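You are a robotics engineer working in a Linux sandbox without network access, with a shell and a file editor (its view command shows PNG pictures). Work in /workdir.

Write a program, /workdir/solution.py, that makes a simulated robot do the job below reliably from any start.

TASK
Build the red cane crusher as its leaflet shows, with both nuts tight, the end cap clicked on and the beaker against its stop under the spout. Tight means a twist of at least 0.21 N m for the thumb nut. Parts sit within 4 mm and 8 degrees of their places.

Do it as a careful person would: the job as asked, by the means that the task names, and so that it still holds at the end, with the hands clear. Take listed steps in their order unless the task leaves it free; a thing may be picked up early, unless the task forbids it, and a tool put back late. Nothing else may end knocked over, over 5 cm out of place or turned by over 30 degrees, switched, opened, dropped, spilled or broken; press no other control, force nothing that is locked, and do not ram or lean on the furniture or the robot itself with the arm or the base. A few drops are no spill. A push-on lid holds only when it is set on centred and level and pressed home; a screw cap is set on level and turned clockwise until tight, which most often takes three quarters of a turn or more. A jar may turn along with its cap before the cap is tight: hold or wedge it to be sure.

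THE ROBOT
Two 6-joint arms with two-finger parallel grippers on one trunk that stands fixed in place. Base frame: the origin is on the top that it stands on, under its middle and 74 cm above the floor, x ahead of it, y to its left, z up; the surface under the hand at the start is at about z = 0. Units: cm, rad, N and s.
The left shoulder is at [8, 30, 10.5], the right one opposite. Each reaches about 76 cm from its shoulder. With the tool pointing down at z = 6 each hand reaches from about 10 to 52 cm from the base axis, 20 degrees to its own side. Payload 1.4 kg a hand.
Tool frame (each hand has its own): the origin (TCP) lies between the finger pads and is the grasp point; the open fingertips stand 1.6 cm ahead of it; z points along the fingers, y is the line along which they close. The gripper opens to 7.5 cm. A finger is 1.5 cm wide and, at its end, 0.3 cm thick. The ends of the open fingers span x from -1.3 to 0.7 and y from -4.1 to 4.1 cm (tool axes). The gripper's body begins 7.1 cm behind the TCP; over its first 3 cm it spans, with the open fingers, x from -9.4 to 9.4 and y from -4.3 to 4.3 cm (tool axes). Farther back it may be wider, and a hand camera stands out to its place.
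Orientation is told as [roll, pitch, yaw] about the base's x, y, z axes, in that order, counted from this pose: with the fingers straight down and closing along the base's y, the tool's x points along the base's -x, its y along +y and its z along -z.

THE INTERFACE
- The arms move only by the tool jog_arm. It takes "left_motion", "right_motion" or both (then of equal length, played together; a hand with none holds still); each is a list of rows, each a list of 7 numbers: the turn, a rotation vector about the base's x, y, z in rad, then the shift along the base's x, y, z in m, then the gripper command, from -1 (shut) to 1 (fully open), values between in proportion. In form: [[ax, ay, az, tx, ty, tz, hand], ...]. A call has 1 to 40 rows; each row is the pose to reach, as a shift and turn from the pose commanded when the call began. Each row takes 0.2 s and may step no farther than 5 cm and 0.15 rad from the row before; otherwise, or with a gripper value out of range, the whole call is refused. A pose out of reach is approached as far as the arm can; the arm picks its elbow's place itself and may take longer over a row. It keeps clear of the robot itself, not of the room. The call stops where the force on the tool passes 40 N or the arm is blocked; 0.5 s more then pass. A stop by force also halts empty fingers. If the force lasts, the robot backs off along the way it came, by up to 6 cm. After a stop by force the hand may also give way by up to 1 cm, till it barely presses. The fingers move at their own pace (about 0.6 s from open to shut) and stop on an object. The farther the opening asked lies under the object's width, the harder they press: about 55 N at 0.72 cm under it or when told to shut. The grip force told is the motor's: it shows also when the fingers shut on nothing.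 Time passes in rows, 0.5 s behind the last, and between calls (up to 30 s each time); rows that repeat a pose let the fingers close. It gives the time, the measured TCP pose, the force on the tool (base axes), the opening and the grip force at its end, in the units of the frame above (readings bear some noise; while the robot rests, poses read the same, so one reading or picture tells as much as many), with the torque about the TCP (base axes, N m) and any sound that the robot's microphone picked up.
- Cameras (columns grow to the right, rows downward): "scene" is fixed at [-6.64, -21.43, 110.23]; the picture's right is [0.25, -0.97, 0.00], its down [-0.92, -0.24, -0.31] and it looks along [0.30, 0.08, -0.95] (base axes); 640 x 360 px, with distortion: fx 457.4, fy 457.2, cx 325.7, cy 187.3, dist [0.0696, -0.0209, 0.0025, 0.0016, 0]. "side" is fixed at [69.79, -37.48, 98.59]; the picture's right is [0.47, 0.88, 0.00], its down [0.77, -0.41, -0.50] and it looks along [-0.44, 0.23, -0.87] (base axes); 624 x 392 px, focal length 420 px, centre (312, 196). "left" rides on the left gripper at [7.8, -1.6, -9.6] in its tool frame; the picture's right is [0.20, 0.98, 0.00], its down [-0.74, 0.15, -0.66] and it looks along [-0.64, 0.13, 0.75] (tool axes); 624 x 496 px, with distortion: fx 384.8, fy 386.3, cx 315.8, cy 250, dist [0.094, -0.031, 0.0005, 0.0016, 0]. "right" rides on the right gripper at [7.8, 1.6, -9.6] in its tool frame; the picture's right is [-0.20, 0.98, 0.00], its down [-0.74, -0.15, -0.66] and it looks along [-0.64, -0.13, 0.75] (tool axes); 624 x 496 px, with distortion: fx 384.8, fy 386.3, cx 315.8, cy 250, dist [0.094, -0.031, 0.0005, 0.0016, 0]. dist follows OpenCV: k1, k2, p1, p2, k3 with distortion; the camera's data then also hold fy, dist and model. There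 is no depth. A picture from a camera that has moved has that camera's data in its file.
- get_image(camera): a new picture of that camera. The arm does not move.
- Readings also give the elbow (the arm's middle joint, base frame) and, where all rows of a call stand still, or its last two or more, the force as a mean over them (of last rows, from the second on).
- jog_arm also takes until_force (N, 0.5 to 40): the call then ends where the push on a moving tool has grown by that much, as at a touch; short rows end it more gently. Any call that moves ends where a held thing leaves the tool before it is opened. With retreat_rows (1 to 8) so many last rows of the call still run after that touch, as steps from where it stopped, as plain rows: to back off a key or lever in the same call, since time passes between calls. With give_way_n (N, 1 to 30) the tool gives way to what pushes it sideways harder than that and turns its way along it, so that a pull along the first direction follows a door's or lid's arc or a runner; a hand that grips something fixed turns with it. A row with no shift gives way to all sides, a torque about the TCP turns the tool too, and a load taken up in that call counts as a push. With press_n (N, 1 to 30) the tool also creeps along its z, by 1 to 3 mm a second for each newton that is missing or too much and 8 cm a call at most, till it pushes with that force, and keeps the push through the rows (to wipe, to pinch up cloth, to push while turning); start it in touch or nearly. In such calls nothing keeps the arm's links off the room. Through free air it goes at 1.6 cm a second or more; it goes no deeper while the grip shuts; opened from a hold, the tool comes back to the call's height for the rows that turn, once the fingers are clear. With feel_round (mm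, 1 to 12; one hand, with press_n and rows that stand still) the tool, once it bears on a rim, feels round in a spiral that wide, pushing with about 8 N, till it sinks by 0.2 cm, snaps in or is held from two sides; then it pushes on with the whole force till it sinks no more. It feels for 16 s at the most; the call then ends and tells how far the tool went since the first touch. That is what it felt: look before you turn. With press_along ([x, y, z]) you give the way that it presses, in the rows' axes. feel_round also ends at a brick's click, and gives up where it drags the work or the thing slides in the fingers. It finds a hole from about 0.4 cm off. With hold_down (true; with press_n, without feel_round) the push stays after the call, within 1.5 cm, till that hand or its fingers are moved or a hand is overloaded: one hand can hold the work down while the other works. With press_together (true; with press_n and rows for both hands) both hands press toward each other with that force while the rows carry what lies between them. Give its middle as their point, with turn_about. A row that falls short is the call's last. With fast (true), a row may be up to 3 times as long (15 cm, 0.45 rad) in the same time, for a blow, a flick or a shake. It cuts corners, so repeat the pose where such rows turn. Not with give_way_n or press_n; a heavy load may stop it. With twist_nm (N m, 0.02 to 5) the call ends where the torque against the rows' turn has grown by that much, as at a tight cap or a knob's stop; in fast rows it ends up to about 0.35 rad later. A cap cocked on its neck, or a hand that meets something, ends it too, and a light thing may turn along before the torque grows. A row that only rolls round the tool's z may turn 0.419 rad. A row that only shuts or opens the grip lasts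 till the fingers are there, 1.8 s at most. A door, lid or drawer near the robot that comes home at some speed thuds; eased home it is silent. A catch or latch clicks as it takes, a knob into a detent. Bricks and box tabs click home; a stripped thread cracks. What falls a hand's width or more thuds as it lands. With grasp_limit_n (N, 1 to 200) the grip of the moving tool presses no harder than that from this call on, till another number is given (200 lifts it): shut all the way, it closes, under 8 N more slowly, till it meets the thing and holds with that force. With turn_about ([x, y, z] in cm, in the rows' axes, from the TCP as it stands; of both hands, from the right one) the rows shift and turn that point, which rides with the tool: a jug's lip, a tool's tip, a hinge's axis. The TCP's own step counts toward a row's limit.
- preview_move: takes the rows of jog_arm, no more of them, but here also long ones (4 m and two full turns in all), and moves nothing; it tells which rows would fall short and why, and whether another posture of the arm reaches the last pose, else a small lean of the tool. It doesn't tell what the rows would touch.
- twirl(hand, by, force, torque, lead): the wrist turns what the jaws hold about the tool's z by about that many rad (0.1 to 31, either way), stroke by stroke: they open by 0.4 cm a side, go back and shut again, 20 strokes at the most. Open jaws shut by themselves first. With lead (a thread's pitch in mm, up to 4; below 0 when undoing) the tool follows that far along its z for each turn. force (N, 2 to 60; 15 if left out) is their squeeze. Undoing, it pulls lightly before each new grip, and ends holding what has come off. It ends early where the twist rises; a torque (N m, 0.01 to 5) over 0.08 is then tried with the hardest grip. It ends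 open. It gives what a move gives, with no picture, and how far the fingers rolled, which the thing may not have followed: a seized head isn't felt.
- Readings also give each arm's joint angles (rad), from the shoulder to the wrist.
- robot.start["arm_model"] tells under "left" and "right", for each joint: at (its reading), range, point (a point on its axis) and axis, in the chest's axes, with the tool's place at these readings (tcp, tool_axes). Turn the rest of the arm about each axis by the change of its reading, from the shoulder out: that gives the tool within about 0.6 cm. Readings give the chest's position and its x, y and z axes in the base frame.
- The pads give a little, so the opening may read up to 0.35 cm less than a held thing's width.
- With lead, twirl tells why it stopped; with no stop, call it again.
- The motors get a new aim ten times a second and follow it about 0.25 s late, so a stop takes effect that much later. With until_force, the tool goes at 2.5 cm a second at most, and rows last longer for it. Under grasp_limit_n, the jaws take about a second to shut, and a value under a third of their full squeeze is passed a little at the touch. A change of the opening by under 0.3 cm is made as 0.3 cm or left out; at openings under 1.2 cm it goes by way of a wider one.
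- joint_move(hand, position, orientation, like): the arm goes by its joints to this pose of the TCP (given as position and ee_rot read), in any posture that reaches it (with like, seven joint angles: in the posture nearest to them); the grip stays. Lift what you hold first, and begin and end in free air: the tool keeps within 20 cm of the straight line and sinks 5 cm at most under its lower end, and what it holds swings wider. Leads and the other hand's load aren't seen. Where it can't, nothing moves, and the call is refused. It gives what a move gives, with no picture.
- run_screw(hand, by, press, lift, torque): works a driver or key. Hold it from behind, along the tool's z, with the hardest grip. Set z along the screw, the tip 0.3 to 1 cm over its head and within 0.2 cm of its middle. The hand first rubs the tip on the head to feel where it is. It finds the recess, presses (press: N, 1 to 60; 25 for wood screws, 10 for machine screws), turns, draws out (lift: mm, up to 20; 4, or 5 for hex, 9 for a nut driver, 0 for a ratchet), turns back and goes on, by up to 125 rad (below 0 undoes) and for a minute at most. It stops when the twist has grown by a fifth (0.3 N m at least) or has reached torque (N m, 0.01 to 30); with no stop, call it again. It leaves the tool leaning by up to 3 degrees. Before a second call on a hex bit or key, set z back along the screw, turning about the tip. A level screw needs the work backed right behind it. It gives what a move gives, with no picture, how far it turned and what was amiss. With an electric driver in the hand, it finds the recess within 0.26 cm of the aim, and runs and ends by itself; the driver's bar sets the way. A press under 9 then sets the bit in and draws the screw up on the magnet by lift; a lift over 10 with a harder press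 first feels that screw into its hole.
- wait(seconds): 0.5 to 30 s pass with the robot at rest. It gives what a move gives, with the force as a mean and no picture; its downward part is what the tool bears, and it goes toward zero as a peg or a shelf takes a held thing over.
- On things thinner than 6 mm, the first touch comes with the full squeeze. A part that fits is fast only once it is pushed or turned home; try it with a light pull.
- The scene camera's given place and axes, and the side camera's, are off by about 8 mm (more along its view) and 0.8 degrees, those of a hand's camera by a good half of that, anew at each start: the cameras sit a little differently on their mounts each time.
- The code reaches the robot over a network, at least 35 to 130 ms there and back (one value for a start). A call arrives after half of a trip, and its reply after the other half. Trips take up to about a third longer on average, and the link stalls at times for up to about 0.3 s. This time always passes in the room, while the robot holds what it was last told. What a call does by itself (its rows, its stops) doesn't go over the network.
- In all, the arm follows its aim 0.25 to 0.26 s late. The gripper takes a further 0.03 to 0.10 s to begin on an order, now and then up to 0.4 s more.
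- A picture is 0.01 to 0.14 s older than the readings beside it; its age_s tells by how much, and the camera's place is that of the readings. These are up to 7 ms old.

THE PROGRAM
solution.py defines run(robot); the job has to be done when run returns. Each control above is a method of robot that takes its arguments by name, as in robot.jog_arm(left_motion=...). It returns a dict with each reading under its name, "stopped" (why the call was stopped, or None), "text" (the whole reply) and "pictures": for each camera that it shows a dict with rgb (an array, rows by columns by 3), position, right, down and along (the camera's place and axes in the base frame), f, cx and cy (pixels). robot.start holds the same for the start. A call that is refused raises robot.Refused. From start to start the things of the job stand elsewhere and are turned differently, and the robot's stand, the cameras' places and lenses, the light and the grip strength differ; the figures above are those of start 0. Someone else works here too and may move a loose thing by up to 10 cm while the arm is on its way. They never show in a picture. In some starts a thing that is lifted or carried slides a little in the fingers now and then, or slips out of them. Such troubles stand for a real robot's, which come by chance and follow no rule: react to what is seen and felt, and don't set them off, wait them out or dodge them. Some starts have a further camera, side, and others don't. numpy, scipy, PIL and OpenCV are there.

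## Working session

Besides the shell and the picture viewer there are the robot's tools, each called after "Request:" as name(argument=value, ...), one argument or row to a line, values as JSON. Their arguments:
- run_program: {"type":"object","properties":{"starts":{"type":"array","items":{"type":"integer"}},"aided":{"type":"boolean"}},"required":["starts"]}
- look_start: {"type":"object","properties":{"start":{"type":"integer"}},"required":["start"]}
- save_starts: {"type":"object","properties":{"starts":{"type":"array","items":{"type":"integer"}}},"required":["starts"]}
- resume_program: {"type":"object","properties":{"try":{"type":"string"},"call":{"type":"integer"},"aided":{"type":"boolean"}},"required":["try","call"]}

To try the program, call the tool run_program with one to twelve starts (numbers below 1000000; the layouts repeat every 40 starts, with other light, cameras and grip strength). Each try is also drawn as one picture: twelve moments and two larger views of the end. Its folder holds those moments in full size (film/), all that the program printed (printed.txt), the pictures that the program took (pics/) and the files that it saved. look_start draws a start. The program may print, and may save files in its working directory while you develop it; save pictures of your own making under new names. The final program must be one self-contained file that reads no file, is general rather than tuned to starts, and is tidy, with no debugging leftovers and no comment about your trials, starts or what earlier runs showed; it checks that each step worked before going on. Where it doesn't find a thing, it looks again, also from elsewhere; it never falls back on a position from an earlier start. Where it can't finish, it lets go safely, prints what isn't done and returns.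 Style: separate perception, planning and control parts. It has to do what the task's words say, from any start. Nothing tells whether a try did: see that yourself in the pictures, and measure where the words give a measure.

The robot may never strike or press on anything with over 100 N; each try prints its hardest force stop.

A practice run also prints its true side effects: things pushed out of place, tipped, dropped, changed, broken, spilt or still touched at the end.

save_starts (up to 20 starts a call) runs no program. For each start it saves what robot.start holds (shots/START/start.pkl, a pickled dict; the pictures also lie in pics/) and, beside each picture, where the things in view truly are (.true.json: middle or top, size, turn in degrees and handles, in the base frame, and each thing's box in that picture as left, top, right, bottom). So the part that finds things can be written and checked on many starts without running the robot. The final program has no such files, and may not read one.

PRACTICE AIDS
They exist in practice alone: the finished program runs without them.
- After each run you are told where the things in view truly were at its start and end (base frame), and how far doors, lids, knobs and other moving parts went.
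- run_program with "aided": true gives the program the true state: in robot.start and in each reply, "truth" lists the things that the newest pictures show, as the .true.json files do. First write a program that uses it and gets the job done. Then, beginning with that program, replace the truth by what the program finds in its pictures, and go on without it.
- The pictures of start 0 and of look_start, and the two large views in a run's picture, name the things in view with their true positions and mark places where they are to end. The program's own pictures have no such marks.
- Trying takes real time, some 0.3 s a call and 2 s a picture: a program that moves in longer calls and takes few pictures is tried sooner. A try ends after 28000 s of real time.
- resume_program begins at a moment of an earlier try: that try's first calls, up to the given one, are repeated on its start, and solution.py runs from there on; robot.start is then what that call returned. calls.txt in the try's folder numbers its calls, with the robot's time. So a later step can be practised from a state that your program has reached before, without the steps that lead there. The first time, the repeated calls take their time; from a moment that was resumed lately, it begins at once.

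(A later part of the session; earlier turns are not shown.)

```bash
cd /workdir; cat src/a_geom.py src/b_arm.py src/c_shape.py
```

```text
"""Builds the cane crusher with two arms. Units: cm, rad, N, s; poses are 4 x 4 matrices in the base frame."""
import functools
import itertools
from dataclasses import dataclass, field

import cv2
import numpy as np
from scipy import ndimage, sparse
from scipy.linalg import block_diag
from scipy.sparse.csgraph import connected_components
from scipy.spatial import ConvexHull
from scipy.spatial.transform import Rotation

X, Y, Z = np.eye(3)
DEG = np.pi / 180
HANDS = ("left", "right")


def log(*words):
    pass


def snap(*words):
    pass


class Trouble(Exception):
    """A step did not work."""


# ======================================================================================================================
# Geometry
# ======================================================================================================================

def norm(v, keep=False):
    length = np.sqrt(np.einsum("...i,...i", v, v))
    return length[..., None] if keep else length


def unit(v):
    v = np.asarray(v, float)
    return v / np.maximum(norm(v, True), 1e-12)


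def dot(a, b):
    return np.einsum("...i,...i", a, b)


def wrap(angle, period=2 * np.pi):
    return (angle + period / 2) % period - period / 2


def skew(v):
    m = np.zeros(v.shape + (3,))
    m[..., 0, 1], m[..., 0, 2], m[..., 1, 2] = -v[..., 2], v[..., 1], -v[..., 0]
    return m - np.swapaxes(m, -1, -2)


def rot(vector):
    """Rotation matrices of rotation vectors."""
    vector = np.asarray(vector, float)
    angle = norm(vector)[..., None, None]
    k = skew(unit(vector))
    return np.eye(3) + np.sin(angle) * k + (1 - np.cos(angle)) * (k @ k)


def rot_about(axis, angle):
    return rot(np.asarray(angle, float)[..., None] * axis)


def rotvec(matrix):
    return Rotation.from_matrix(matrix.reshape(-1, 3, 3)).as_rotvec().reshape(matrix.shape[:-1])


def rot_onto(a, b):
    """The least rotation that takes direction a to direction b."""
    axis = np.cross(a, b)
    return rot_about(unit(axis) if norm(axis) > 1e-9 else X, np.arctan2(norm(axis), a @ b))


def pose(position=(0, 0, 0), axes=np.eye(3)):
    position, axes = np.asarray(position, float), np.asarray(axes, float)
    t = np.zeros(np.broadcast(position[..., 0], axes[..., 0, 0]).shape + (4, 4))
    t[..., :3, :3], t[..., :3, 3], t[..., 3, 3] = axes, position, 1
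    return t


def inverse(t):
    axes = np.swapaxes(t[..., :3, :3], -1, -2)
    return pose(-(axes @ t[..., :3, 3:])[..., 0], axes)


def carry(t, points):
    """Points taken through one pose or many."""
    points = np.asarray(points, float)
    if points.ndim == 1:
        return t[..., :3, :3] @ points + t[..., :3, 3]
    return points @ np.swapaxes(t[..., :3, :3], -1, -2) + t[..., None, :3, 3]


def shifted(t, by):
    return pose(t[..., :3, 3] + by, t[..., :3, :3])


def nudged(t, step):
    """A pose turned about its own origin by step[:3] and shifted by step[3:]."""
    return pose(t[..., :3, 3] + step[..., 3:], rot(step[..., :3]) @ t[..., :3, :3])


def step_between(a, b):
    return np.concatenate([rotvec(b[..., :3, :3] @ np.swapaxes(a[..., :3, :3], -1, -2)),
                           b[..., :3, 3] - a[..., :3, 3]], -1)


def turn_about(point, axes):
    return pose(point - axes @ point, axes)


def yaw_of(t):
    return np.arctan2(t[1, 0], t[0, 0])


def heading(angle):
    angle = np.asarray(angle, float)
    return np.stack([np.cos(angle), np.sin(angle), 0 * angle], -1)


def lattice(*axes):
    return np.stack(np.meshgrid(*axes, indexing="ij"), -1).reshape(-1, len(axes))


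@dataclass
class Solid:
    """A box, or a cylinder along its z, with round bores along z given as (x, y, radius). A smooth one has no
    creases that show."""
    at: np.ndarray
    half: np.ndarray
    round: bool
    bores: tuple = ()
    smooth: bool = False

    def moved(self, t):
        return Solid(t @ self.at, self.half, self.round, self.bores, self.smooth)

    def distance(self, points):
        """Signed distance of points, the bores left aside."""
        p = (points - self.at[:3, 3]) @ self.at[:3, :3]
        if self.round:
            d = np.stack([np.hypot(p[..., 0], p[..., 1]), np.abs(p[..., 2])], -1) - self.half[1:]
        else:
            d = np.abs(p) - self.half
        return norm(np.maximum(d, 0)) + np.minimum(d.max(-1), 0)

    def holds(self, points):
        p = (points - self.at[:3, 3]) @ self.at[:3, :3]
        inside = self.distance(points) < 0
        for x, y, radius in self.bores:
            inside &= np.hypot(p[..., 0] - x, p[..., 1] - y) > radius
        return inside

    def span(self, eye, rays):
        """Where the rays eye + t * ray enter and leave the solid; they miss it where enter >= leave."""
        o, d = (eye - self.at[:3, 3]) @ self.at[:3, :3], rays @ self.at[:3, :3]
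        d = np.where(np.abs(d) < 1e-9, 1e-9, d)
        a, b = (-self.half - o) / d, (self.half - o) / d
        enter, leave = np.maximum.reduce(np.minimum(a, b).T.copy()), np.minimum.reduce(np.maximum(a, b).T.copy())
        if self.round:
            a, b = _circle_span(o[:2], d[:, :2], self.half[0])
            enter, leave = np.maximum(enter, a), np.minimum(leave, b)
        for x, y, radius in self.bores:
            a, b = _circle_span(o[:2] - (x, y), d[:, :2], radius)
            enter = np.where((a <= enter) & (enter < b), b, enter)
        return enter, leave


def _circle_span(origin, rays, radius):
    a = dot(rays, rays)
    middle = -(rays @ origin) / a
    half = np.sqrt(np.maximum(middle ** 2 - (origin @ origin - radius ** 2) / a, 0))
    return middle - half, middle + half


def tube(radius, z0, z1, bore=0.0, at=(0, 0), smooth=False):
    return Solid(pose((*at, (z0 + z1) / 2)), np.array([radius, radius, (z1 - z0) / 2]), True,
                 ((0, 0, bore),) if bore else (), smooth)


def block(xs, ys, zs, bores=(), smooth=False):
    ends = np.array([xs, ys, zs], float)
    return Solid(pose(ends.mean(1)), np.abs(ends[:, 1] - ends[:, 0]) / 2, False, tuple(bores), smooth)


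def rod(a, b, radius):
    a, b = np.array(a, float), np.array(b, float)
    return Solid(pose((a + b) / 2, rot_onto(Z, unit(b - a))), np.array([radius, radius, norm(b - a) / 2]), True)


def spin(angle):
    return pose(axes=rot_about(Z, angle))


# ======================================================================================================================
# The robot's build
# ======================================================================================================================

SIDE = {"left": 1, "right": -1}
OTHER = {"left": "right", "right": "left"}
JOINT_LOW = np.array([-2.2, -1.3, 0.5, -1.52, 0.3, -2.04])
JOINT_HIGH = np.array([2.0, 2.0, 3.0, 1.52, 2.84, 2.04])
LINK_STEPS = np.array([[2, 0, 0], [0, 0, 26.41], [-6, 0, 24.5], [0, 0, 7.4], [0, 0, 0], [4.4, 0, 16.63]])
LINK_MASSES = ((1, (0, 0, 13), 1.5), (2, (-3, 0, 12), 1.0), (3, (0, 0, 3.7), 0.45), (5, (0, 0, 6), 1.15))
TOOL_DOWN = np.diag([-1.0, 1.0, -1.0])
FULL_OPENING = 7.5
FINGER_TIP = 1.62
FINGER_EDGE = 0.8
# The finger, level by level along the tool's z: z, x of its slanted side, thickness.
FINGER = np.array([[-7.0, -9.3, 2.4], [-5.4, -9.3, 2.3], [-4.8, -7.5, 2.1], [-4.0, -5.8, 1.85], [-3.0, -4.5, 1.5],
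                   [-1.0, -2.6, 0.75], [0.0, -1.7, 0.55], [FINGER_TIP, -0.35, 0.22]])
TRUNK = [tube(5.3, -1, 8.5), rod((1, 0, 7), (-15, 0, 53), 2.2), tube(10, 52, 74, at=(-12, 0)),
         tube(4.2, -1, 8, at=(6, 30)), tube(4.2, -1, 8, at=(6, -30)),
         block((2.3, 9.7), (20, 40), (-1, 0.4)), block((2.3, 9.7), (-40, -20), (-1, 0.4))]


class Arm:
    """An arm's kinematics. Its values tell how it differs from its drawing: the offsets of its joints' readings, the
    joints' sag per N m, and the steps of the camera's mount and of the arm's foot."""
    EXPECTED = np.r_[np.zeros(6), np.array([0, 0.08, 0.1, 0.3, 1.0, 0.5]) * DEG, np.zeros(12)]
    SPREAD = np.r_[np.array([0.3, 1.2, 1.2, 3, 2, 2, 0.01, 0.06, 0.06, 0.2, 0.4, 0.3, 0.6, 0.6, 0.6]) * DEG,
                   [0.4] * 3, np.array([0.4, 1.0, 0.3]) * DEG, 1.5, 0.5, 0.5]

    def __init__(self, hand):
        self.hand, self.side, self.values = hand, SIDE[hand], self.EXPECTED.copy()
        self.axes = np.array([-self.side * Z, Y, Y, Y, -self.side * X, -self.side * Z])

    def foot(self):
        return nudged(pose((6.0, 30.0 * self.side, 10.5)), self.values[18:])

    def mount(self):
        """The camera's pose in the tool frame."""
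        along = unit([-0.643, 0.1332 * self.side, 0.7543])
        right = unit(np.cross(along, Z))
        return nudged(pose((7.83, -1.62 * self.side, -9.65), np.c_[right, np.cross(along, right), along]),
                      self.values[12:18])

    def frames(self, q):
        """The frames of the six links, each at its joint, and of the tool: shape (..., 7, 4, 4)."""
        turns = rot((np.asarray(q) - [0, 0, 0, 0, np.pi / 2, 0])[..., None] * self.axes)
        foot = self.foot()
        frames, axes, origin = [], foot[:3, :3], foot[:3, 3]
        for j in range(6):
            axes = axes @ turns[..., j, :, :]
            frames.append(pose(origin, axes))
            origin = origin + axes @ LINK_STEPS[j]
        return np.stack(frames + [pose(origin, axes)], -3)

    def tool(self, q):
        return self.frames(q)[..., 6, :, :]

    def jacobian(self, q, point):
        """Turn (rows 0 to 2) and shift (rows 3 to 5) of a point that rides on the tool, for each joint."""
        frames = self.frames(q)[..., :6, :, :]
        axes = (frames[..., :3, :3] @ self.axes[..., None])[..., 0]
        return np.swapaxes(np.concatenate([axes, np.cross(axes, point[..., None, :] - frames[..., :3, 3])], -1), -1, -2)

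    def torques(self, q, load=0.0):
        """The torque (N m) about each joint of the arm's weight and of a load (kg) in its fingers."""
        frames = self.frames(q)
        axes = (frames[..., :6, :3, :3] @ self.axes[..., None])[..., 0]
        torques = np.zeros(np.shape(q))
        for link, middle, mass in LINK_MASSES + ((6, (0, 0, 0), load),):
            arms = carry(frames[..., link, :, :], middle)[..., None, :] - frames[..., :6, :3, 3]
            torques += dot(np.cross(arms, -0.0981 * mass * Z), axes) * (np.arange(6) <= link)
        return torques

    def joints_for(self, t):
        """The joints that give tool poses, elbow up; NaN where out of reach."""
        t = inverse(self.foot()) @ t
        x, z = t[..., :3, 0], t[..., :3, 2]
        wrist = t[..., :3, 3] - LINK_STEPS[5, 0] * x - LINK_STEPS[5, 2] * z
        azimuth = np.arctan2(wrist[..., 1], wrist[..., 0])
        out, across = heading(azimuth), heading(azimuth + np.pi / 2)
        link = unit(z - dot(z, across)[..., None] * across)
        fourth = wrist - LINK_STEPS[3, 2] * link
        radius, height = dot(fourth, out) - LINK_STEPS[0, 0], fourth[..., 2]
        upper, fore = norm(LINK_STEPS[1:3])
        cosine = (radius ** 2 + height ** 2 - upper ** 2 - fore ** 2) / (2 * upper * fore)
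        bend = np.arccos(np.where(np.abs(cosine) < 1, cosine, np.nan))
        q2 = np.arctan2(radius, height) - np.arctan2(fore * np.sin(bend), upper + fore * np.cos(bend))
        q3 = bend + np.arctan2(-LINK_STEPS[2, 0], LINK_STEPS[2, 2])
        q4 = wrap(np.arctan2(dot(link, out), link[..., 2]) - q2 - q3)
        q5 = np.arccos(np.clip(-self.side * dot(z, across), -1, 1))
        unrolled = np.cross(across, link)
        q6 = -self.side * np.arctan2(dot(np.cross(unrolled, x), z), dot(unrolled, x))
        return np.stack([-self.side * azimuth, q2, q3, q4, q5, q6], -1)

    def true_joints(self, read, load=0.0):
        return read + self.values[:6] + self.values[6:12] * self.torques(read, load)

    def read_joints(self, true, load=0.0):
        guess = true - self.values[:6]
        return guess + true - self.true_joints(guess, load)

    def room(self, q):
        """How far true postures are from the joints' ends and from the stretched elbow and wrist."""
        read = q - self.values[:6]
        return np.nan_to_num(np.minimum(read - JOINT_LOW, JOINT_HIGH - read).min(-1), nan=-1.0)

    def camera(self, read):
        """The camera's pose for read joints, and its step for a change of each of the values."""
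        true, foot = self.true_joints(read), self.foot()
        tool = self.tool(true)
        camera = tool @ self.mount()
        rates, by_foot = self.jacobian(true, camera[:3, 3]), np.eye(6)
        by_foot[3:, :3] = -skew(camera[:3, 3] - foot[:3, 3])
        return camera, np.c_[rates, rates * self.torques(read), np.kron(np.eye(2), tool[:3, :3]), by_foot]

    def balls(self, q, riding):
        """Middles and radii of balls that fill the arm, with the balls that ride on the tool first."""
        frames = self.frames(q)
        groups = [(6, riding)] + [(link, LINK_BALLS[link]) for link in (3, 2, 1)]
        return (np.concatenate([carry(frames[..., link, :, :], balls[:, :3]) for link, balls in groups], -2),
                np.concatenate([balls[:, 3] for _, balls in groups]))


def _finger_balls():
    balls, z = [], FINGER_TIP - 0.11
    while z > -6.5:
        back, thickness = (np.interp(z, FINGER[:, 0], FINGER[:, k]) for k in (1, 2))
        radius, pitch = thickness / 2, max(0.4, thickness * 0.75)
        first, last = back + 1.2 * radius, FINGER_EDGE - radius
        balls += [(x, radius, z, radius) for x in np.linspace(first, last, int(np.ceil((last - first) / pitch)) + 1)]
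        z -= pitch
    return np.array(balls)


def _row_of_balls(a, b, radius, count):
    return np.c_[np.linspace(a, b, count), np.full(count, radius)]


FINGER_BALLS = _finger_balls()
PALM_BALLS = np.c_[lattice(np.linspace(-8.2, -0.4, 5), np.linspace(-3.2, 3.2, 4), [-7.2]), np.full(20, 1.4)]
LINK_BALLS = {1: np.r_[_row_of_balls((0, 0, 0), (0, 0, 22), 3.6, 6), [[0, 0, 26.4, 4.8]]],
              2: np.r_[[[-5.5, 0, 3, 4.6]], _row_of_balls((-6, 0, 8), (-6, 0, 20), 3.4, 4), [[-6, 0, 24.5, 4.6]]],
              3: np.array([[-5.5, 0, 7.0, 3.5], [-8.0, 0, 7.4, 3.5]])}


def hand_balls(hand, opening):
    """Balls (x, y, z, radius) that fill the fingers, the gripper's body and the camera, in the tool frame."""
    finger = FINGER_BALLS + [0, opening / 2, 0, 0]
    across = -SIDE[hand] * 1.8
    return np.r_[finger, finger * [1, -1, 1, 1], PALM_BALLS, _row_of_balls((-4.4, 0, -10), (-4.4, 0, -17), 3.3, 4),
                 [[-8, 0, -9.3, 1.7]], _row_of_balls((0, 0.2 * across, -12), (7, across, -11), 0.9, 6),
                 [[9.0, across, -10.7, 2.0]]]


# ======================================================================================================================
# The kit
# ======================================================================================================================

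class Shape:
    """A part as solids: `rough` ones to keep clear of, `fine` ones whose edges are matched with pictures."""

    def __init__(self, fine, rough=None, rings=(), lines=(), pitch=0.16):
        """Further edges may be given: `rings` as (x, y, z, radius, outward z), `lines` as (a, b, outward)."""
        self.fine, self.rough, self.pitch = fine, rough or fine, pitch
        rows = np.concatenate([edge for solid in fine if not solid.smooth for edge in self._edges_of(solid)])
        turn = np.linspace(0, 2 * np.pi, 8, endpoint=False)[:, None] + np.pi / 8
        around = np.cos(turn) * rows[:, None, 6:9] + np.sin(turn) * np.cross(rows[:, 3:6], rows[:, 6:9])[:, None]
        free = ~np.any([solid.holds(rows[:, None, :3] + 0.04 * around) for solid in fine], 0)
        rows[:, 6:9] = unit((around * free[..., None]).sum(1))
        rows = [rows[np.isin(free.sum(1), (1, 2, 3, 5, 6, 7))]]
        for x, y, z, radius, outward in rings:
            rows.append(self._ring((x, y), radius, z))
            rows[-1][:, 6:9] = outward * Z
        self.sides = [(s, inverse(s.at), self._line(*(np.outer((-1, 1), Z) * s.half), X)) for s in fine if s.round]
        self.creases = np.concatenate(rows + [self._line(*np.array(line, float)) for line in lines])
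        points = self.creases[:, :3]
        self.middle = (points.min(0) + points.max(0)) / 2
        self.size = norm(points - self.middle).max()

    def _ring(self, middle, radius, z):
        count = max(14, int(2 * np.pi * radius / self.pitch))
        out = heading(np.arange(count) * 2 * np.pi / count)
        return np.c_[(*middle, z) + radius * out, np.cross(Z, out), out, np.full(count, 2 * np.pi * radius / count)]

    def _line(self, a, b, out):
        count = int(norm(b - a) / self.pitch + 0.013) + 1
        share = (np.arange(count)[:, None] + 0.5) / count
        return np.c_[a + (b - a) * share, np.tile([*unit(b - a), *out, norm(b - a) / count], (count, 1))]

    @staticmethod
    def _placed(rows, t):
        turned = (rows[:, :9].reshape(-1, 3) @ t[:3, :3].T).reshape(-1, 9)
        turned[:, :3] += t[:3, 3]
        return np.hstack([turned, rows[:, 9:]])

    def _edges_of(self, solid):
        circles = list(solid.bores) + [(0, 0, solid.half[0])] * solid.round
        edges = [self._ring((x, y), r, end * solid.half[2]) for x, y, r in circles for end in (-1, 1)]
        if not solid.round:
            for axis, a, b in itertools.product(range(3), (-1, 1), (-1, 1)):
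                ends = [np.roll([end, a, b], axis) * solid.half for end in (-1, 1)]
                edges.append(self._line(*ends, np.roll(Y, axis)))
        return [self._placed(rows, solid.at) for rows in edges]

    def edges(self, eye):
        """Rows (point, tangent, outward direction, length) of the creases and of the outlines seen from `eye`."""
        rows = [self.creases]
        for solid, into, line in self.sides:
            x, y, _ = carry(into, eye)
            swing = np.arccos(min(1.0, solid.half[0] / np.hypot(x, y)))
            for angle in np.arctan2(y, x) + np.array([-swing, swing]):
                side = line.copy()
                side[:, 6:8] = np.cos(angle), np.sin(angle)
                side[:, :2] = side[:, 6:8] * solid.half[0]
                rows.append(self._placed(side, solid.at))
        return np.concatenate(rows)


@dataclass(eq=False)
class Grip:
    """The fingers close across `width` about a point of a part, which then lies about `depth` ahead of the TCP. Where
    `past` is given, the fingertips reach just so far past that point along the part's axis, from its top and from its
    bottom."""
    point: tuple
    width: float
    depth: float = 1.0
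    past: tuple = None
    effort: float = 0.0
    turns: int = 24


@dataclass(eq=False)
class Kind:
    """A kind of part, with its z along its axis. `tints` are the colours that it shows, `rests` the tilts about its x
    in which it lies, and `fold` tells how often it repeats about its axis (0 if it is round). `puts` holds the tilts in
    which it may be let go on the table, each with the tilt that it then takes."""
    name: str
    shape: Shape
    tints: tuple = ()
    rests: tuple = (0,)
    fold: int = 0
    grips: tuple = ()
    puts: tuple = ((0, 0),)
    mass: float = 0.02

    def __post_init__(self):
        rim = np.concatenate([heading(np.arange(16) * np.pi / 8) + end * Z for end in (-1, 1)])
        self.hulls = [carry(s.at, (rim if s.round else lattice(*[(-1, 1)] * 3)) * s.half) for s in self.shape.rough]
        self.corners = np.concatenate(self.hulls)
        self.balls = np.concatenate([_balls_of(solid) for solid in self.shape.rough])

    def resting(self, axes, middle, level):
        """The pose in which the part, so turned, stands on a level with its middle over a point."""
        origin = np.r_[middle[:2], 0] - axes @ self.shape.middle
        origin[2] = level - (self.corners @ axes[2]).min()
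        return pose(origin, axes)


def _balls_of(solid):
    radius = min(solid.half.min(), 1.2)
    counts = np.ceil(2 * (solid.half - radius) / max(radius, 0.6) - 0.01).astype(int) + 1
    points = lattice(*[np.linspace(radius - half, half - radius, n) for half, n in zip(solid.half, counts)])
    if solid.round:
        points[:, :2] *= np.abs(points[:, :2]).max(1, keepdims=True) / np.maximum(norm(points[:, :2], True), 1e-9)
    return np.c_[carry(solid.at, points), np.full(len(points), 1.15 * radius)]


SOCKETS = ((-3.1, 1.55), (3.1, 1.55), (0.0, 4.85))
STUDS = ((-8.2, 3.2), (8.2, 3.2))
BOARD_TOP, BASE_TOP, TRAY_FLOOR, SOCKET_TOP, STUD_TOP = 1.2, 1.6, 8.0, 9.2, 18.6
STOP_MIDDLE = np.array([0.0, -5.62, 0.0])


def _base_shape():
    fine = [block((-11.5, 11.5), (-9, 9), (0, BASE_TOP)), block((-7, 7), (0.45, 5.95), (BASE_TOP, 7)),
            block((-10.5, 10.5), (-1.3, 7.7), (7, TRAY_FLOOR)), block((-1.3, 1.3), (-4, -1.3), (7.7, 7.95)),
            block((-10.5, 10.5), (7.4, 7.7), (TRAY_FLOOR, 8.7))]
    for side in (-1, 1):
        fine += [block((10.2 * side, 10.5 * side), (-1.3, 7.4), (TRAY_FLOOR, 8.7)),
                 block((1.0 * side, 10.2 * side), (-1.3, -1.0), (TRAY_FLOOR, 8.7)),
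                 block((1.1 * side, 1.3 * side), (-4, -1.3), (7.95, 8.2))]
    fine += [tube(0.4, TRAY_FLOOR, STUD_TOP, at=at) for at in STUDS]
    fine += [tube(1.41, TRAY_FLOOR, SOCKET_TOP, 0.92, at) for at in SOCKETS]
    stop = [block((2.63, 2.93), (-1.18, 1.18), (BASE_TOP, 2.35)).moved(pose(STOP_MIDDLE) @ spin(k * np.pi / 4))
            for k in range(5)]
    return Shape(fine, fine + stop, pitch=0.3)


def _roll_shape(top):
    return Shape([tube(0.59, 0, 1.5), tube(2.14, 1.5, 7.4), tube(0.59, 7.4, top)], pitch=0.2)


def _gear_shape():
    tooth = np.array([[1.82, -0.29, 0], [2.2, -0.23, 0], [2.55, -0.09, 0]])
    outline = np.concatenate([carry(spin(k * np.pi / 6), np.r_[tooth, tooth[::-1] * [1, -1, 1]]) for k in range(12)])
    sides = list(zip(outline, np.roll(outline, -1, 0)))
    teeth = [block((1.7, 2.45), (-0.15, 0.15), (0, 1), smooth=True).moved(spin(k * np.pi / 6)) for k in range(12)]
    return Shape([tube(1.2, 1, 2, 0.63), tube(1.82, 0, 1, 0.63, smooth=True)] + teeth,
                 [tube(1.2, 1, 2), tube(2.55, 0, 1)], rings=[(0, 0, 0, 0.6, -1)],
                 lines=[(a, b, unit(np.cross(b - a, Z))) for a, b in sides] + [(a + Z, b + Z, Z) for a, b in sides])


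def _crank_shape():
    end = (8.8, 0)
    arm = [tube(1.3, 0, 2, 0.62), block((1, 8.8), (-0.73, 0.73), (0.4, 1.3)), tube(1, 0, 1.6, at=end)]
    handle = [tube(r, z0, z1, at=end, smooth=True) for r, z0, z1 in ((0.85, 1.6, 2.8), (1.1, 2.8, 5.4), (1, 5.4, 6.25))]
    return Shape(arm + handle, arm + [tube(1.15, 1.6, 6.6, at=end)], rings=[(*end, 6.6, 0.6, 1)], pitch=0.2)


def _plate_shape():
    holes = [(x, y - 3.2, 0.46) for x, y in STUDS] + [(x, y - 3.2, 0.93) for x, y in SOCKETS]
    return Shape([block((-10, 10), (-3, 3), (0, 0.8), holes)], pitch=0.2)


def _stand_shape():
    """A leaflet's stand: the card leans towards +x, over the foot sheet, on two gussets."""
    lean = pose(axes=rot_about(Y, 25.3 * DEG))
    card, sheet = block((0, 0.3), (-21.1, 21.1), (0, 29.6)).moved(lean), block((0, 17.2), (-21.1, 21.1), (0, 0.25))
    tip, top = np.array([16.1, 0, 0.25]), carry(lean, (0.3, 0, 23))
    slope = pose(tip, rot_onto(Z, unit(top - tip)))
    gussets = [block((-deep, 0), (y - 0.15, y + 0.15), (low, high)).moved(slope)
               for y in (-12.7, 12.7) for deep, low, high in ((13, -1, 9), (8.5, 9, 15), (4, 15, 21.4))]
    return Shape([card, sheet], [card, sheet] + gussets, pitch=0.5,
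                 lines=[(top + y * Y, tip + y * Y, unit([1, 0, 0.3])) for y in (-12.7, 12.7)])


BASE = Kind("base", _base_shape())
BUSH = Kind("bush", Shape([tube(0.87, 0, 1.1, 0.63), tube(1.25, 1.1, 1.55, 0.63, smooth=True),
                           tube(1.25, 1.1, 1.7, 0.78)], [tube(0.87, 0, 1.1), tube(1.25, 1.1, 1.7)]),
            ("brass",), (0, 180, 71, 90), 0,
            [Grip((0, 0, 1.4), 2.5, past=(0.68, 0.18)), Grip((0, 0, 0.45), 1.74, past=(0.3, 0.5), effort=0.2)],
            ((0, 0), (71, 71), (103, 71)))
SHORT_ROLL = Kind("short roll", _roll_shape(11.3), ("grey", "black", "busy"), (0, 90), 0,
                  [Grip((0, 0, 5.0), 4.28, 0.0), Grip((0, 0, 6.4), 4.28, 0.4), Grip((0, 0, 9.6), 1.18, 0.4, effort=0.3)],
                  ((90, 90),), 0.6)
LONG_ROLL = Kind("long roll", _roll_shape(14.4), SHORT_ROLL.tints, (0, 90), 0,
                 SHORT_ROLL.grips + [Grip((0, 0, 12.0), 1.18, 0.4, effort=0.4)], ((90, 90),), 0.6)
SLEEVE = Kind("sleeve", Shape([tube(0.94, 0, 8.3, 0.55)]), ("black",), (0, 90), 0,
              [Grip((0, 0, 6.6), 1.88, 0.4), Grip((0, 0, 4.2), 1.88)], ((0, 0), (90, 90)), 0.1)
PLATE = Kind("top plate", _plate_shape(), ("red",), (0,), 1, [Grip((0, 0, 0.4), 6.0, past=(0.65, 0.65), turns=2)], mass=0.4)
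NUT = Kind("thumb nut", Shape([tube(0.87, 0, 0.5, 0.5), tube(1.47, 0.5, 1.5, 0.42)]), ("brass",), (0, 90, 55, 180), 0,
           [Grip((0, 0, 1.0), 2.9, past=(0.65, 0.35))], ((0, 0), (20, 0), (90, 90), (103, 90)), 0.05)
GEAR = Kind("gear", _gear_shape(), ("black",), (0, 180, 24, 150), 12, [Grip((0, 0, 1.6), 2.4, past=(0.5, 0.3))],
            ((0, 0), (30, 0), (90, 90)), 0.1)
CRANK = Kind("crank", _crank_shape(), ("grey",), (0, 80, -80), 1,
             [Grip((0, 0, 1.3), 2.6, past=(0.9, 0.5)), Grip((8.8, 0, 4.2), 2.2, effort=6.0)], mass=0.15)
CAP = Kind("end cap", Shape([tube(1.2, 0, 1.25)], [tube(1.2, 0, 1.6)], rings=[(0, 0, 0, 0.66, -1)]), ("black",),
           (0, 180, 90), 0, [Grip((0, 0, 0.75), 2.4, past=(0.5, 0.55))], ((0, 0), (20, 0), (90, 90), (103, 90)))
BEAKER = Kind("beaker", Shape([tube(2.52, 0, 0.2, smooth=True), tube(2.52, 0, 4.8, 2.37)], [tube(2.52, 0, 4.8)],
                              pitch=0.25), ("grey",), (0, 25, 90), 0, [Grip((0, 0, 3.4), 5.04, 0.4)],
              ((0, 0), (20, 0), (90, 90)), 0.05)
TILE = block((-14, 14), (-14, 14), (0, BOARD_TOP))
BOARDS = {1: Shape([TILE] + [tube(1.6, BOARD_TOP, 2.9, 0.66, (9.05, y)) for y in (-8.5, 0, 8.5)], pitch=0.3),
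          -1: Shape([TILE], [TILE] + [block((6.3, 13.7), (y - 0.5, y + 0.5), (1.2, 2.2)) for y in (-5, 5)], pitch=0.3)}
STAND = _stand_shape()


@dataclass(eq=False)
class Seat:
    """A part's place in the base's frame. On its way down it enters or passes something at each of the heights in
    `gates`, and it falls the last `drop` on its own. `shaft` is the seat of the roll over whose shaft it goes."""
    kind: Kind
    place: tuple
    gates: tuple
    drop: float = 0.0
    shaft: "Seat" = None


ROLL_SEATS = [Seat(kind, (*at, 8.3), (1.5,)) for kind, at in zip((LONG_ROLL, SHORT_ROLL, SHORT_ROLL), SOCKETS[::-1])]


def _on_shaft(kind, roll, z, gates=(), drop=0.0):
    top = roll.place[2] + roll.kind.corners[:, 2].max()
    return Seat(kind, (*roll.place[:2], z), (top - z, *gates), drop, roll)


SEATS = ([Seat(BUSH, (*roll.place[:2], 8.1), (1.1,), 0.45) for roll in ROLL_SEATS] + ROLL_SEATS
         + [Seat(SLEEVE, (*at, TRAY_FLOOR), (STUD_TOP - TRAY_FLOOR,)) for at in STUDS]
         + [Seat(PLATE, (0, 3.2, 16.3), (6.4, 3.3, 2.3))]
         + [_on_shaft(BUSH, roll, 16.0, (1.1,), 0.45) for roll in ROLL_SEATS]
         + [Seat(NUT, (*at, 17.1), (STUD_TOP - 17.1,)) for at in STUDS]
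         + [_on_shaft(GEAR, roll, 17.7, (1.0,) * (roll.kind is SHORT_ROLL)) for roll in ROLL_SEATS]
         + [_on_shaft(CRANK, ROLL_SEATS[0], 19.7), _on_shaft(CAP, ROLL_SEATS[0], 21.7),
            Seat(BEAKER, (0, -5.65, BASE_TOP), (0.8,))])
COUNTS = {seat.kind: sum(other.kind is seat.kind for other in SEATS) for seat in SEATS}
```

```bash
cd /workdir; cat src/d_sight.py src/e_calib.py
```

```text
# ======================================================================================================================
# Perception: matching shapes with pictures
# ======================================================================================================================

BORDER = 50


def doubt(turn, shift):
    """A covariance of a pose from the spreads of its turn and of its shift."""
    return np.diag(np.r_[np.ones(3) * turn, np.ones(3) * shift] ** 2)


@dataclass(eq=False)
class Frame:
    """An uncertain pose, told in its parent's frame."""
    at: np.ndarray
    cov: np.ndarray
    parent: "Frame" = None

    def world(self):
        return self.parent.world() @ self.at if self.parent else self.at

    def chain(self):
        return [self] + (self.parent.chain() if self.parent else [])


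def sample(image, pixels):
    flat = pixels.reshape(len(pixels), -1, 2).astype(np.float32)
    values = cv2.remap(image, flat, None, cv2.INTER_LINEAR, borderMode=cv2.BORDER_REPLICATE)
    return values.reshape(pixels.shape[:-1] + image.shape[2:])


class Picture:
    """A picture with its lens, its camera's frame and the balls of the robot that may hide things in it."""

    def __init__(self, shot, hand, read, frame, robot_balls):
        self.rgb, self.hand, self.read, self.frame, self.robot_balls = shot["rgb"], hand, read, frame, robot_balls
        self.focal = np.array([shot["f"], shot.get("fy", shot["f"])])
        self.centre = np.array([shot["cx"], shot["cy"]])
        self.dist = np.array(shot.get("dist", np.zeros(5)), float)
        self.size = np.array(self.rgb.shape[1::-1])
        self.tints = self._tones = self._ridges = None

    def eye(self):
        return self.frame.world()[:3, 3]

    def project(self, points):
        """Pixels and depths of points."""
        local = carry(inverse(self.frame.world()), np.reshape(points, (-1, 3))).reshape(np.shape(points))
        x, y = np.moveaxis(np.clip(local[..., :2] / np.maximum(local[..., 2:], 0.5), -1.4, 1.4), -1, 0)
        k1, k2, p1, p2, k3 = self.dist
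        r2 = x * x + y * y
        gain = 1 + r2 * (k1 + r2 * (k2 + r2 * k3))
        bent = np.stack([x * gain + 2 * p1 * x * y + p2 * (r2 + 2 * x * x),
                         y * gain + 2 * p2 * x * y + p1 * (r2 + 2 * y * y)], -1)
        return bent * self.focal + self.centre, local[..., 2]

    def slopes(self, pixels):
        """x / z and y / z in the camera's frame for pixels."""
        lens = np.array([[self.focal[0], 0, self.centre[0]], [0, self.focal[1], self.centre[1]], [0, 0, 1]])
        return cv2.undistortPoints(np.array(pixels, float).reshape(-1, 1, 2), lens, self.dist)[:, 0]

    def on_level(self, pixels, z):
        """Where the rays of pixels meet the level z."""
        rays = np.c_[self.slopes(pixels), np.ones(len(pixels))] @ self.frame.world()[:3, :3].T
        return self.eye() + rays * ((z - self.eye()[2]) / np.minimum(rays[:, 2:], -1e-3))

    def faces(self, point, size=0.0):
        """Whether a ball may lie in the picture."""
        pixel, depth = self.project(point)
        return 3 < depth < 75 and np.all(np.abs(pixel - self.size / 2) < self.size / 2 + size * self.focal / depth)

    def shows(self, points, border=4, pad=0.18):
        """Which points lie in the picture and not behind the robot."""
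        pixels, depth = self.project(points)
        seen = (depth > 3) & np.all((pixels > border) & (pixels < self.size - 1 - border), -1)
        if seen.any():
            balls, radii = self.robot_balls[0] - self.eye(), self.robot_balls[1] + pad
            rays = points[seen] - self.eye()
            near = in_the_way(balls, radii, rays) & (norm(balls) > radii + 2.3)
            along = unit(rays) @ balls[near].T
            seen[seen] = ~np.any((dot(balls[near], balls[near]) - along ** 2 < radii[near] ** 2) & (along > 0)
                                 & (along < norm(rays, True)), 1)
        return seen

    def clear_of_robot(self, pad=5):
        """A mask of the pixels that do not show the robot."""
        mask = np.full(self.rgb.shape[:2], 255, np.uint8)
        middles, radii = self.robot_balls
        pixels, depths = self.project(middles)
        ranges = norm(middles - self.eye())
        for k in np.flatnonzero((depths > 0.55 * ranges) & (ranges > radii + 2.5)):
            size = self.focal[0] * radii[k] / depths[k] * (1 + ranges[k] / depths[k]) / 2
            cv2.circle(mask, pixels[k].astype(int), int(size + pad), 0, -1)
        return mask

    def tones(self):
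        """Log brightness and two log colour ratios, smoothed."""
        if self._tones is None:
            mix = np.array([[0.3, 0.5, 0.2], [1.3, -1.3, 0.0], [0.45, 0.45, -0.9]], np.float32)
            tones = np.log(self.rgb.astype(np.float32) + 22) @ mix.T
            self._tones = cv2.GaussianBlur(tones, (0, 0), 0.8)
        return self._tones

    def ridges(self):
        """Each pixel's edge as a vector at twice its angle, of a length that levels off at one; with a border."""
        if self._ridges is None:
            gx, gy = (cv2.Scharr(self.tones(), cv2.CV_32F, d, 1 - d, scale=1 / 32) for d in (1, 0))
            xx, yy, xy = (cv2.GaussianBlur(dot(a, b), (0, 0), 0.7) for a, b in ((gx, gx), (gy, gy), (gx, gy)))
            floor = max(0.022 ** 2, 3 * np.percentile((xx + yy)[::4, ::4], 30))
            around = cv2.GaussianBlur(xx + yy, (0, 0), 2.5)
            ridges = np.dstack([xx - yy, 2 * xy]) / (floor + 0.6 * (xx + yy) + 0.6 * around)[..., None]
            self._ridges = np.pad(ridges.astype(np.float32), [(BORDER, BORDER)] * 2 + [(0, 0)])
        return self._ridges

    def hues(self):
        """Warmth, reddishness and log brightness."""
        mix = np.array([[1, 0, -1], [1, -2, 1], [0.3, 0.5, 0.2]], np.float32)
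        return np.log(cv2.GaussianBlur(self.rgb, (0, 0), 1.0).astype(np.float32) + 12) @ mix.T

    def forget(self):
        self.tints = self._tones = self._ridges = None


def in_the_way(middles, radii, rays):
    """Which balls may meet any of the rays; all are told from the eye."""
    sight = rays.mean(0)
    share = np.clip(middles @ sight / (sight @ sight), 0, 1)
    return norm(middles - share[:, None] * sight) < radii + norm(rays - sight).max()


def unhidden(points, eye, solids):
    """Which points no solid hides from the eye."""
    seen, rays = np.ones(len(points), bool), points - eye
    if len(points) and len(solids):
        middles, halves = np.array([s.at[:3, 3] for s in solids]), np.array([s.half for s in solids])
        for solid in itertools.compress(solids, in_the_way(middles - eye, norm(halves), rays)):
            enter, leave = solid.span(eye, rays)
            seen &= ~((enter < leave - 1e-6) & (enter < 1) & (leave > 0))
    return seen


class Outline:
    """The edges of a shape that a picture should show."""

    def __init__(self, picture, shape, frame, screens=()):
        self.picture, self.frame = picture, frame
        at = frame.world()
        eye = carry(inverse(at), picture.eye())
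        rows = shape.edges(eye)
        stride = max(1, int(2.5 * norm(eye - shape.middle) / picture.focal[0] / shape.pitch))
        rows = rows[::stride]
        rows = rows[unhidden(rows[:, :3] + 0.025 * rows[:, 6:9], eye, shape.fine)]
        whole = len(rows)
        points = carry(at, rows[:, :3] + 0.025 * rows[:, 6:9])
        seen = picture.shows(points)
        seen[seen] = unhidden(points[seen], picture.eye(), screens)
        self.rows, self.share = rows[seen], seen.sum() / max(whole, 1)
        self.stride = stride

    def lay(self):
        """Points, pixels, normals in the picture and weights of the edge samples, as the frames stand now."""
        at = self.frame.world()
        points = carry(at, self.rows[:, :3])
        pixels, _ = self.picture.project(points)
        along = (self.picture.project(points + 0.01 * self.rows[:, 3:6] @ at[:3, :3].T)[0] - pixels) / 0.01
        weights = np.minimum(1.0, norm(along) * self.rows[:, 9] * self.stride / 4)
        return points, pixels, unit(along)[:, ::-1] * [1, -1], weights

    def scores(self, reach=0, step=1):
        """The summed edge response for each shift in the picture, on a square of `reach` steps, and the weight."""
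        _, pixels, normals, weights = self.lay()
        if not len(pixels):
            return np.zeros((2 * reach + 1,) * 2, np.float32), 0.0
        twice = (np.c_[normals[:, 0] ** 2 - normals[:, 1] ** 2, 2 * normals.prod(1)] * weights[:, None])
        if not reach:
            return np.sum(sample(self.picture.ridges(), pixels[None] + BORDER)[0] * twice, keepdims=True), weights.sum()
        span = 2 * reach * step + 1
        windows = np.lib.stride_tricks.sliding_window_view(self.picture.ridges(), (span, span), (0, 1))
        columns, rows = np.round(np.clip(pixels, 0, self.picture.size - 1)).astype(int).T + BORDER - reach * step
        found = windows[..., ::step, ::step][rows, columns]
        return np.einsum("nkab,nk->ab", found, twice.astype(np.float32)), weights.sum()

    def misses(self, reach):
        """Points, normals and weights of the samples, with how many pixels off the nearest good edge lies. Beyond a
        reach of 3 pixels the outline is matched as a whole."""
        points, pixels, normals, weights = self.lay()
        if reach > 3:
            shifts = lattice(*[np.arange(-reach, reach + 1)] * 2)[:, ::-1]
            scores, weight = self.scores(reach)
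            merit = cv2.GaussianBlur(scores, (0, 0), 0.7).ravel() * (1 - 0.15 * dot(shifts, shifts) / reach ** 2)
            return points, normals, weights * np.clip(merit.max() / (weight + 2), 0, 1), normals @ shifts[merit.argmax()]
        steps = np.arange(-reach - 1.0, reach + 1.25, 0.5)
        line = pixels[:, None] + steps[:, None] * normals[:, None]
        aside = 1.2 * normals[:, None, ::-1] * [1, -1]
        tones = sum(sample(self.picture.tones(), line + k * aside) for k in (-1, 0, 1)) / 3
        slope, steps = norm(tones[:, 2:] - tones[:, :-2]), steps[1:-1]
        peak = (slope[:, 1:-1] >= slope[:, :-2]) & (slope[:, 1:-1] > slope[:, 2:])
        merit = peak * np.sqrt(slope[:, 1:-1]) * np.exp(-0.8 * (steps[1:-1] / reach) ** 2)
        row, k = np.arange(len(points)), merit.argmax(1) + 1
        before, top, after = (slope[row, k + d] for d in (-1, 0, 1))
        miss = steps[k] + 0.25 * (after - before) / np.maximum(2 * top - before - after, 1e-6)
        return points, normals, weights * peak.any(1) * top ** 2 / (top ** 2 + 0.025 ** 2), np.clip(miss, -9, 9)

    def pulls(self, points, normals):
        """For each frame on which the samples depend, how its step moves them along their normals (pixels)."""
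        camera = self.picture.frame.world()
        local = carry(inverse(camera), points)
        rate = np.c_[normals, -dot(normals, local[:, :2]) / local[:, 2]] * self.picture.focal[0] / local[:, 2:]
        rate = rate @ camera[:3, :3].T
        mine, cameras = self.frame.chain(), self.picture.frame.chain()
        for frame in mine + cameras:
            sign = (frame in mine) - (frame in cameras)
            if sign:
                axes = frame.parent.world()[:3, :3] if frame.parent else np.eye(3)
                yield frame, sign * np.c_[np.cross(points - frame.world()[:3, 3], rate) @ axes, rate @ axes]


def agreement(outlines):
    """How well outlines lie on edges, from about 0 to 1, and how much edge there is to tell by."""
    total, weight = np.sum([(0.0, 0.0)] + [(s[0, 0], w) for s, w in (o.scores() for o in outlines)], 0)
    return total / (weight + 2), weight


def edge_terms(outlines, frames, reach):
    """For all edge samples: how each step of the frames moves them, their weights and their misses."""
    terms = []
    for outline in outlines:
        points, normals, weights, misses = outline.misses(reach)
        rates = np.zeros((len(points), len(frames), 6))
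        for frame, pull in outline.pulls(points, normals):
            if frame in frames:
                rates[:, frames.index(frame)] = pull
        terms.append((rates.reshape(len(points), -1), weights / (1 + weights.sum() / 150), misses))
    return (np.concatenate(column) for column in zip(*terms))


def settle(outlines, priors=None, reaches=(3, 2.5, 2, 1.6, 1.6), keep=True):
    """Moves the frames so that the outlines lie on edges. With `keep`, what was learnt goes into their covariances."""
    outlines = [o for o in outlines if len(o.rows) > 3]
    frames = list(dict.fromkeys(f for o in outlines for f in o.frame.chain() + o.picture.frame.chain()))
    frames = [f for f in frames if f.cov is not None]
    if not frames:
        return
    priors = {f: (priors or {}).get(f, f.at) for f in frames}
    stiffness = block_diag(*[np.linalg.inv(f.cov) for f in frames])
    for reach in reaches:
        rates, weights, misses = edge_terms(outlines, frames, reach)
        back = stiffness @ np.concatenate([step_between(f.at, priors[f]) for f in frames])
        step = np.zeros(len(back))
        for width in (0.6, 0.4, 0.3):
            trusted = rates.T * (weights / (1 + ((misses - rates @ step) / (width * reach)) ** 2) ** 1.5)
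            knowledge = stiffness + trusted @ rates
            step = np.linalg.solve(knowledge, back + trusted @ misses)
        for frame, move in zip(frames, step.reshape(-1, 6)):
            frame.at = nudged(frame.at, move)
    if keep:
        cov = np.linalg.inv(knowledge).reshape(len(frames), 6, len(frames), 6)
        for k, frame in enumerate(frames):
            frame.cov = cov[k, :, k]


def seek(shape, at, pictures, shifts, screens=()):
    """The shift of a pose at which a shape's edges best meet the pictures': (evidence, shifted pose)."""
    middle, frame, total = carry(at, shape.middle), Frame(at, None), np.zeros(len(shifts))
    for picture in pictures:
        pixels = picture.project(np.r_[[middle], middle + shifts])[0]
        offsets = pixels[1:] - pixels[0]
        step = 1 if np.abs(offsets).max() < 14 else 2
        reach = int(min(np.abs(offsets).max() + 2, BORDER) / step)
        scores, weight = Outline(picture, shape, frame, screens).scores(reach, step)
        total += sample((cv2.dilate(scores, None) + scores) / 2, (offsets / step + reach)[None])[0] - 0.2 * weight
    return total.max(), shifted(at, shifts[total.argmax()])


# ======================================================================================================================
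# Perception: calibrating the arms by the pictures of their cameras
# ======================================================================================================================

def find_features(picture):
    """Slopes and descriptors of the picture's keypoints that do not lie on the robot."""
    grey = cv2.cvtColor(picture.rgb, cv2.COLOR_RGB2GRAY)
    keys, marks = cv2.SIFT_create(1300, contrastThreshold=0.015).detectAndCompute(grey, picture.clear_of_robot())
    if len(keys) < 10:
        return np.zeros((0, 2)), np.zeros((0, 128), np.float32)
    return picture.slopes(np.array([key.pt for key in keys]) - 0.25), np.sqrt(marks / marks.sum(1, keepdims=True))


def find_tracks(pictures):
    """Sightings of points that three pictures or more share: picture numbers, point numbers and slopes."""
    features = [find_features(picture) for picture in pictures]
    first = np.cumsum([0] + [len(slopes) for slopes, _ in features])
    sights = [picture.frame.world()[:3, 2] for picture in pictures]
    links = [np.zeros((0, 2), int)]
    for a, b in itertools.combinations(range(len(pictures)), 2):
        if sights[a] @ sights[b] < 0.5 or min(len(features[a][0]), len(features[b][0])) < 15:
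            continue
        apart = 2 - 2 * features[a][1] @ features[b][1].T
        mine, theirs = np.arange(len(apart)), apart.argmin(1)
        least, mutual = apart[mine, theirs], apart.argmin(0)[theirs] == mine
        apart[mine, theirs] = 4
        pairs = np.c_[mine, theirs][mutual & (least < 0.6 * apart.min(1))]
        if len(pairs) >= 15:
            _, kept = cv2.findEssentialMat(features[a][0][pairs[:, 0]], features[b][0][pairs[:, 1]], np.eye(3),
                                           cv2.USAC_MAGSAC, 0.999, 0.002)
            if kept is not None and kept.sum() >= 15:
                links.append(pairs[kept[:, 0] > 0] + first[[a, b]])
    links = np.concatenate(links)
    _, track = connected_components(sparse.coo_matrix((np.ones(len(links)), links.T), (first[-1],) * 2), False)
    view = np.repeat(np.arange(len(pictures)), np.diff(first))
    views_of = np.bincount(np.unique(np.c_[track, view], axis=0)[:, 0])
    kept = ((np.bincount(track) == views_of) & (views_of >= 3))[track]
    return view[kept], np.unique(track[kept], return_inverse=True)[1], np.concatenate([f[0] for f in features])[kept]


def summed(index, values, count):
    """The sums of the values that share an index."""
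    pick = sparse.csr_matrix((np.ones(len(index)), (index, np.arange(len(index)))), (count, len(index)))
    return (pick @ values.reshape(len(index), -1)).reshape((count,) + values.shape[1:])


class Calibration:
    """Fits the arms' values, each picture's small stray from them and the points seen, all to the pictures."""
    STRAY = np.r_[[0.12 * DEG] * 3, [0.05] * 3]

    def __init__(self, arms, pictures):
        self.arms, self.pictures = arms, pictures
        self.view, self.point, self.slopes = find_tracks(pictures)
        if len(self.view) < 500:
            raise Trouble("too few features to calibrate the arms by")
        self.count = self.point.max() + 1
        self.strays = np.zeros((len(pictures), 6))
        self._place_cameras()
        for k in range(26):
            if k in (0, 4, 8, 14):
                self._triangulate()
            self._improve(max(0.5, 25 * 0.8 ** k))

    def anchor(self, marks, reaches):
        """Ties the fit to shapes that stand level at known heights. `marks` holds (shape, frame, prior pose)."""
        for before, reach in zip((np.inf, *reaches), reaches):
            if before > 3:
                outlines = [Outline(picture, shape, frame) for picture in self.pictures for shape, frame, _ in marks
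                            if picture.faces(carry(frame.at, shape.middle), shape.size)]
                outlines = [outline for outline in outlines if outline.share > 0.25]
            self._improve(0.5, outlines, {frame: prior for _, frame, prior in marks}, reach)

    def _place_cameras(self):
        modelled = [self.arms[picture.hand].camera(picture.read) for picture in self.pictures]
        self.cameras = nudged(np.array([camera for camera, _ in modelled]), self.strays)
        self.chain = np.c_[np.concatenate([np.kron(np.eye(2)[HANDS.index(picture.hand)], rates)
                                           for picture, (_, rates) in zip(self.pictures, modelled)]),
                           np.eye(self.strays.size)]
        for picture, camera in zip(self.pictures, self.cameras):
            picture.frame.at = camera

    def _triangulate(self):
        cameras = self.cameras[self.view]
        rays = unit((cameras[:, :3, :3] @ np.c_[self.slopes, np.ones(len(self.view))][..., None])[..., 0])
        across = np.eye(3) - 0.997 * rays[:, :, None] * rays[:, None]
        aims = across @ (cameras[:, :3, 3] + 60 * rays)[..., None]
        self.points = np.linalg.solve(*(summed(self.point, a, self.count) for a in (across, aims)))[..., 0]

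    def _from_points(self, width):
        """The normal equations of the cameras' steps, and how the points follow such steps."""
        views, axes = len(self.cameras), self.cameras[self.view, :3, :3]
        offsets = self.points[self.point] - self.cameras[self.view, :3, 3]
        local = (offsets[:, None] @ axes)[:, 0]
        depth = np.maximum(local[:, 2:], 3)
        miss = self.slopes - local[:, :2] / depth
        spread = 1 + dot(miss, miss) / (2 * width) ** 2
        weight = ((local[:, 2] > 3) / width ** 2 / spread ** 2)[:, None, None]
        by_point = np.concatenate([np.broadcast_to(np.eye(2), (len(miss), 2, 2)), (miss - self.slopes)[..., None]], 2)
        by_point = by_point / depth[..., None] @ np.swapaxes(axes, 1, 2)
        by_camera = np.concatenate([by_point @ skew(offsets), -by_point], 2)
        point_t, camera_t = (weight * np.swapaxes(a, 1, 2) for a in (by_point, by_camera))
        firm = summed(self.point, point_t @ by_point, self.count)
        self.sure = (np.linalg.eigvalsh(firm)[:, 0] > 0.3 ** -2) & (np.bincount(self.point, spread < 2) >= 3)
        self.support = np.bincount(self.view, spread < 2, views)
        firm += np.eye(3) * (30 / (norm(self.points - (25, 0, 25)) + 20) ** 2)[:, None, None]
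        pull = summed(self.point, point_t @ miss[..., None], self.count).ravel()
        loose = sparse.bsr_matrix((np.linalg.inv(firm), np.arange(self.count), np.arange(self.count + 1))).tocsr()
        ties = sparse.bsr_matrix((camera_t @ by_point, self.point, np.searchsorted(self.view, np.arange(views + 1))),
                                 (6 * views, 3 * self.count)).tocsr()
        matrix = (sparse.block_diag(summed(self.view, camera_t @ by_camera, views)) - ties @ loose @ ties.T).toarray()
        vector = summed(self.view, camera_t @ miss[..., None], views).ravel() - ties @ (loose @ pull)
        return matrix, vector, lambda step: (loose @ (pull - ties.T @ step)).reshape(-1, 3)

    def _improve(self, width, outlines=(), priors=None, reach=2.0):
        matrix, vector, follow = self._from_points(width / self.pictures[0].focal[0])
        marks, arms = list(priors or ()), [self.arms[hand] for hand in HANDS]
        matrix, vector = np.pad(matrix, (0, 6 * len(marks))), np.pad(vector, (0, 6 * len(marks)))
        if outlines:
            rates, weights, misses = edge_terms(outlines, [p.frame for p in self.pictures] + marks, reach)
            trusted = rates.T * (3 * weights / (1 + (misses / (0.5 * reach)) ** 2) ** 1.5)
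            matrix, vector = matrix + trusted @ rates, vector + trusted @ misses
        chain = block_diag(self.chain, np.eye(6 * len(marks)))
        spreads = np.r_[Arm.SPREAD, Arm.SPREAD, np.hypot(self.STRAY, 0.5 * self.strays).ravel()]
        stiffness = block_diag(np.diag(spreads ** -2.0), *[np.linalg.inv(mark.cov) for mark in marks])
        back = np.concatenate([m.EXPECTED - m.values for m in arms] + [-self.strays.ravel()]
                              + [step_between(mark.at, priors[mark]) for mark in marks])
        step = np.linalg.solve(chain.T @ matrix @ chain + stiffness, chain.T @ vector + stiffness @ back)
        size, ends = len(Arm.EXPECTED), self.chain.shape[1]
        for k, arm in enumerate(arms):
            arm.values += step[k * size:(k + 1) * size]
        for mark, move in zip(marks, step[ends:].reshape(-1, 6)):
            mark.at = nudged(mark.at, move)
        self.strays += step[2 * size:ends].reshape(-1, 6)
        self.points += follow(self.chain @ step[:ends])
        self._place_cameras()
```

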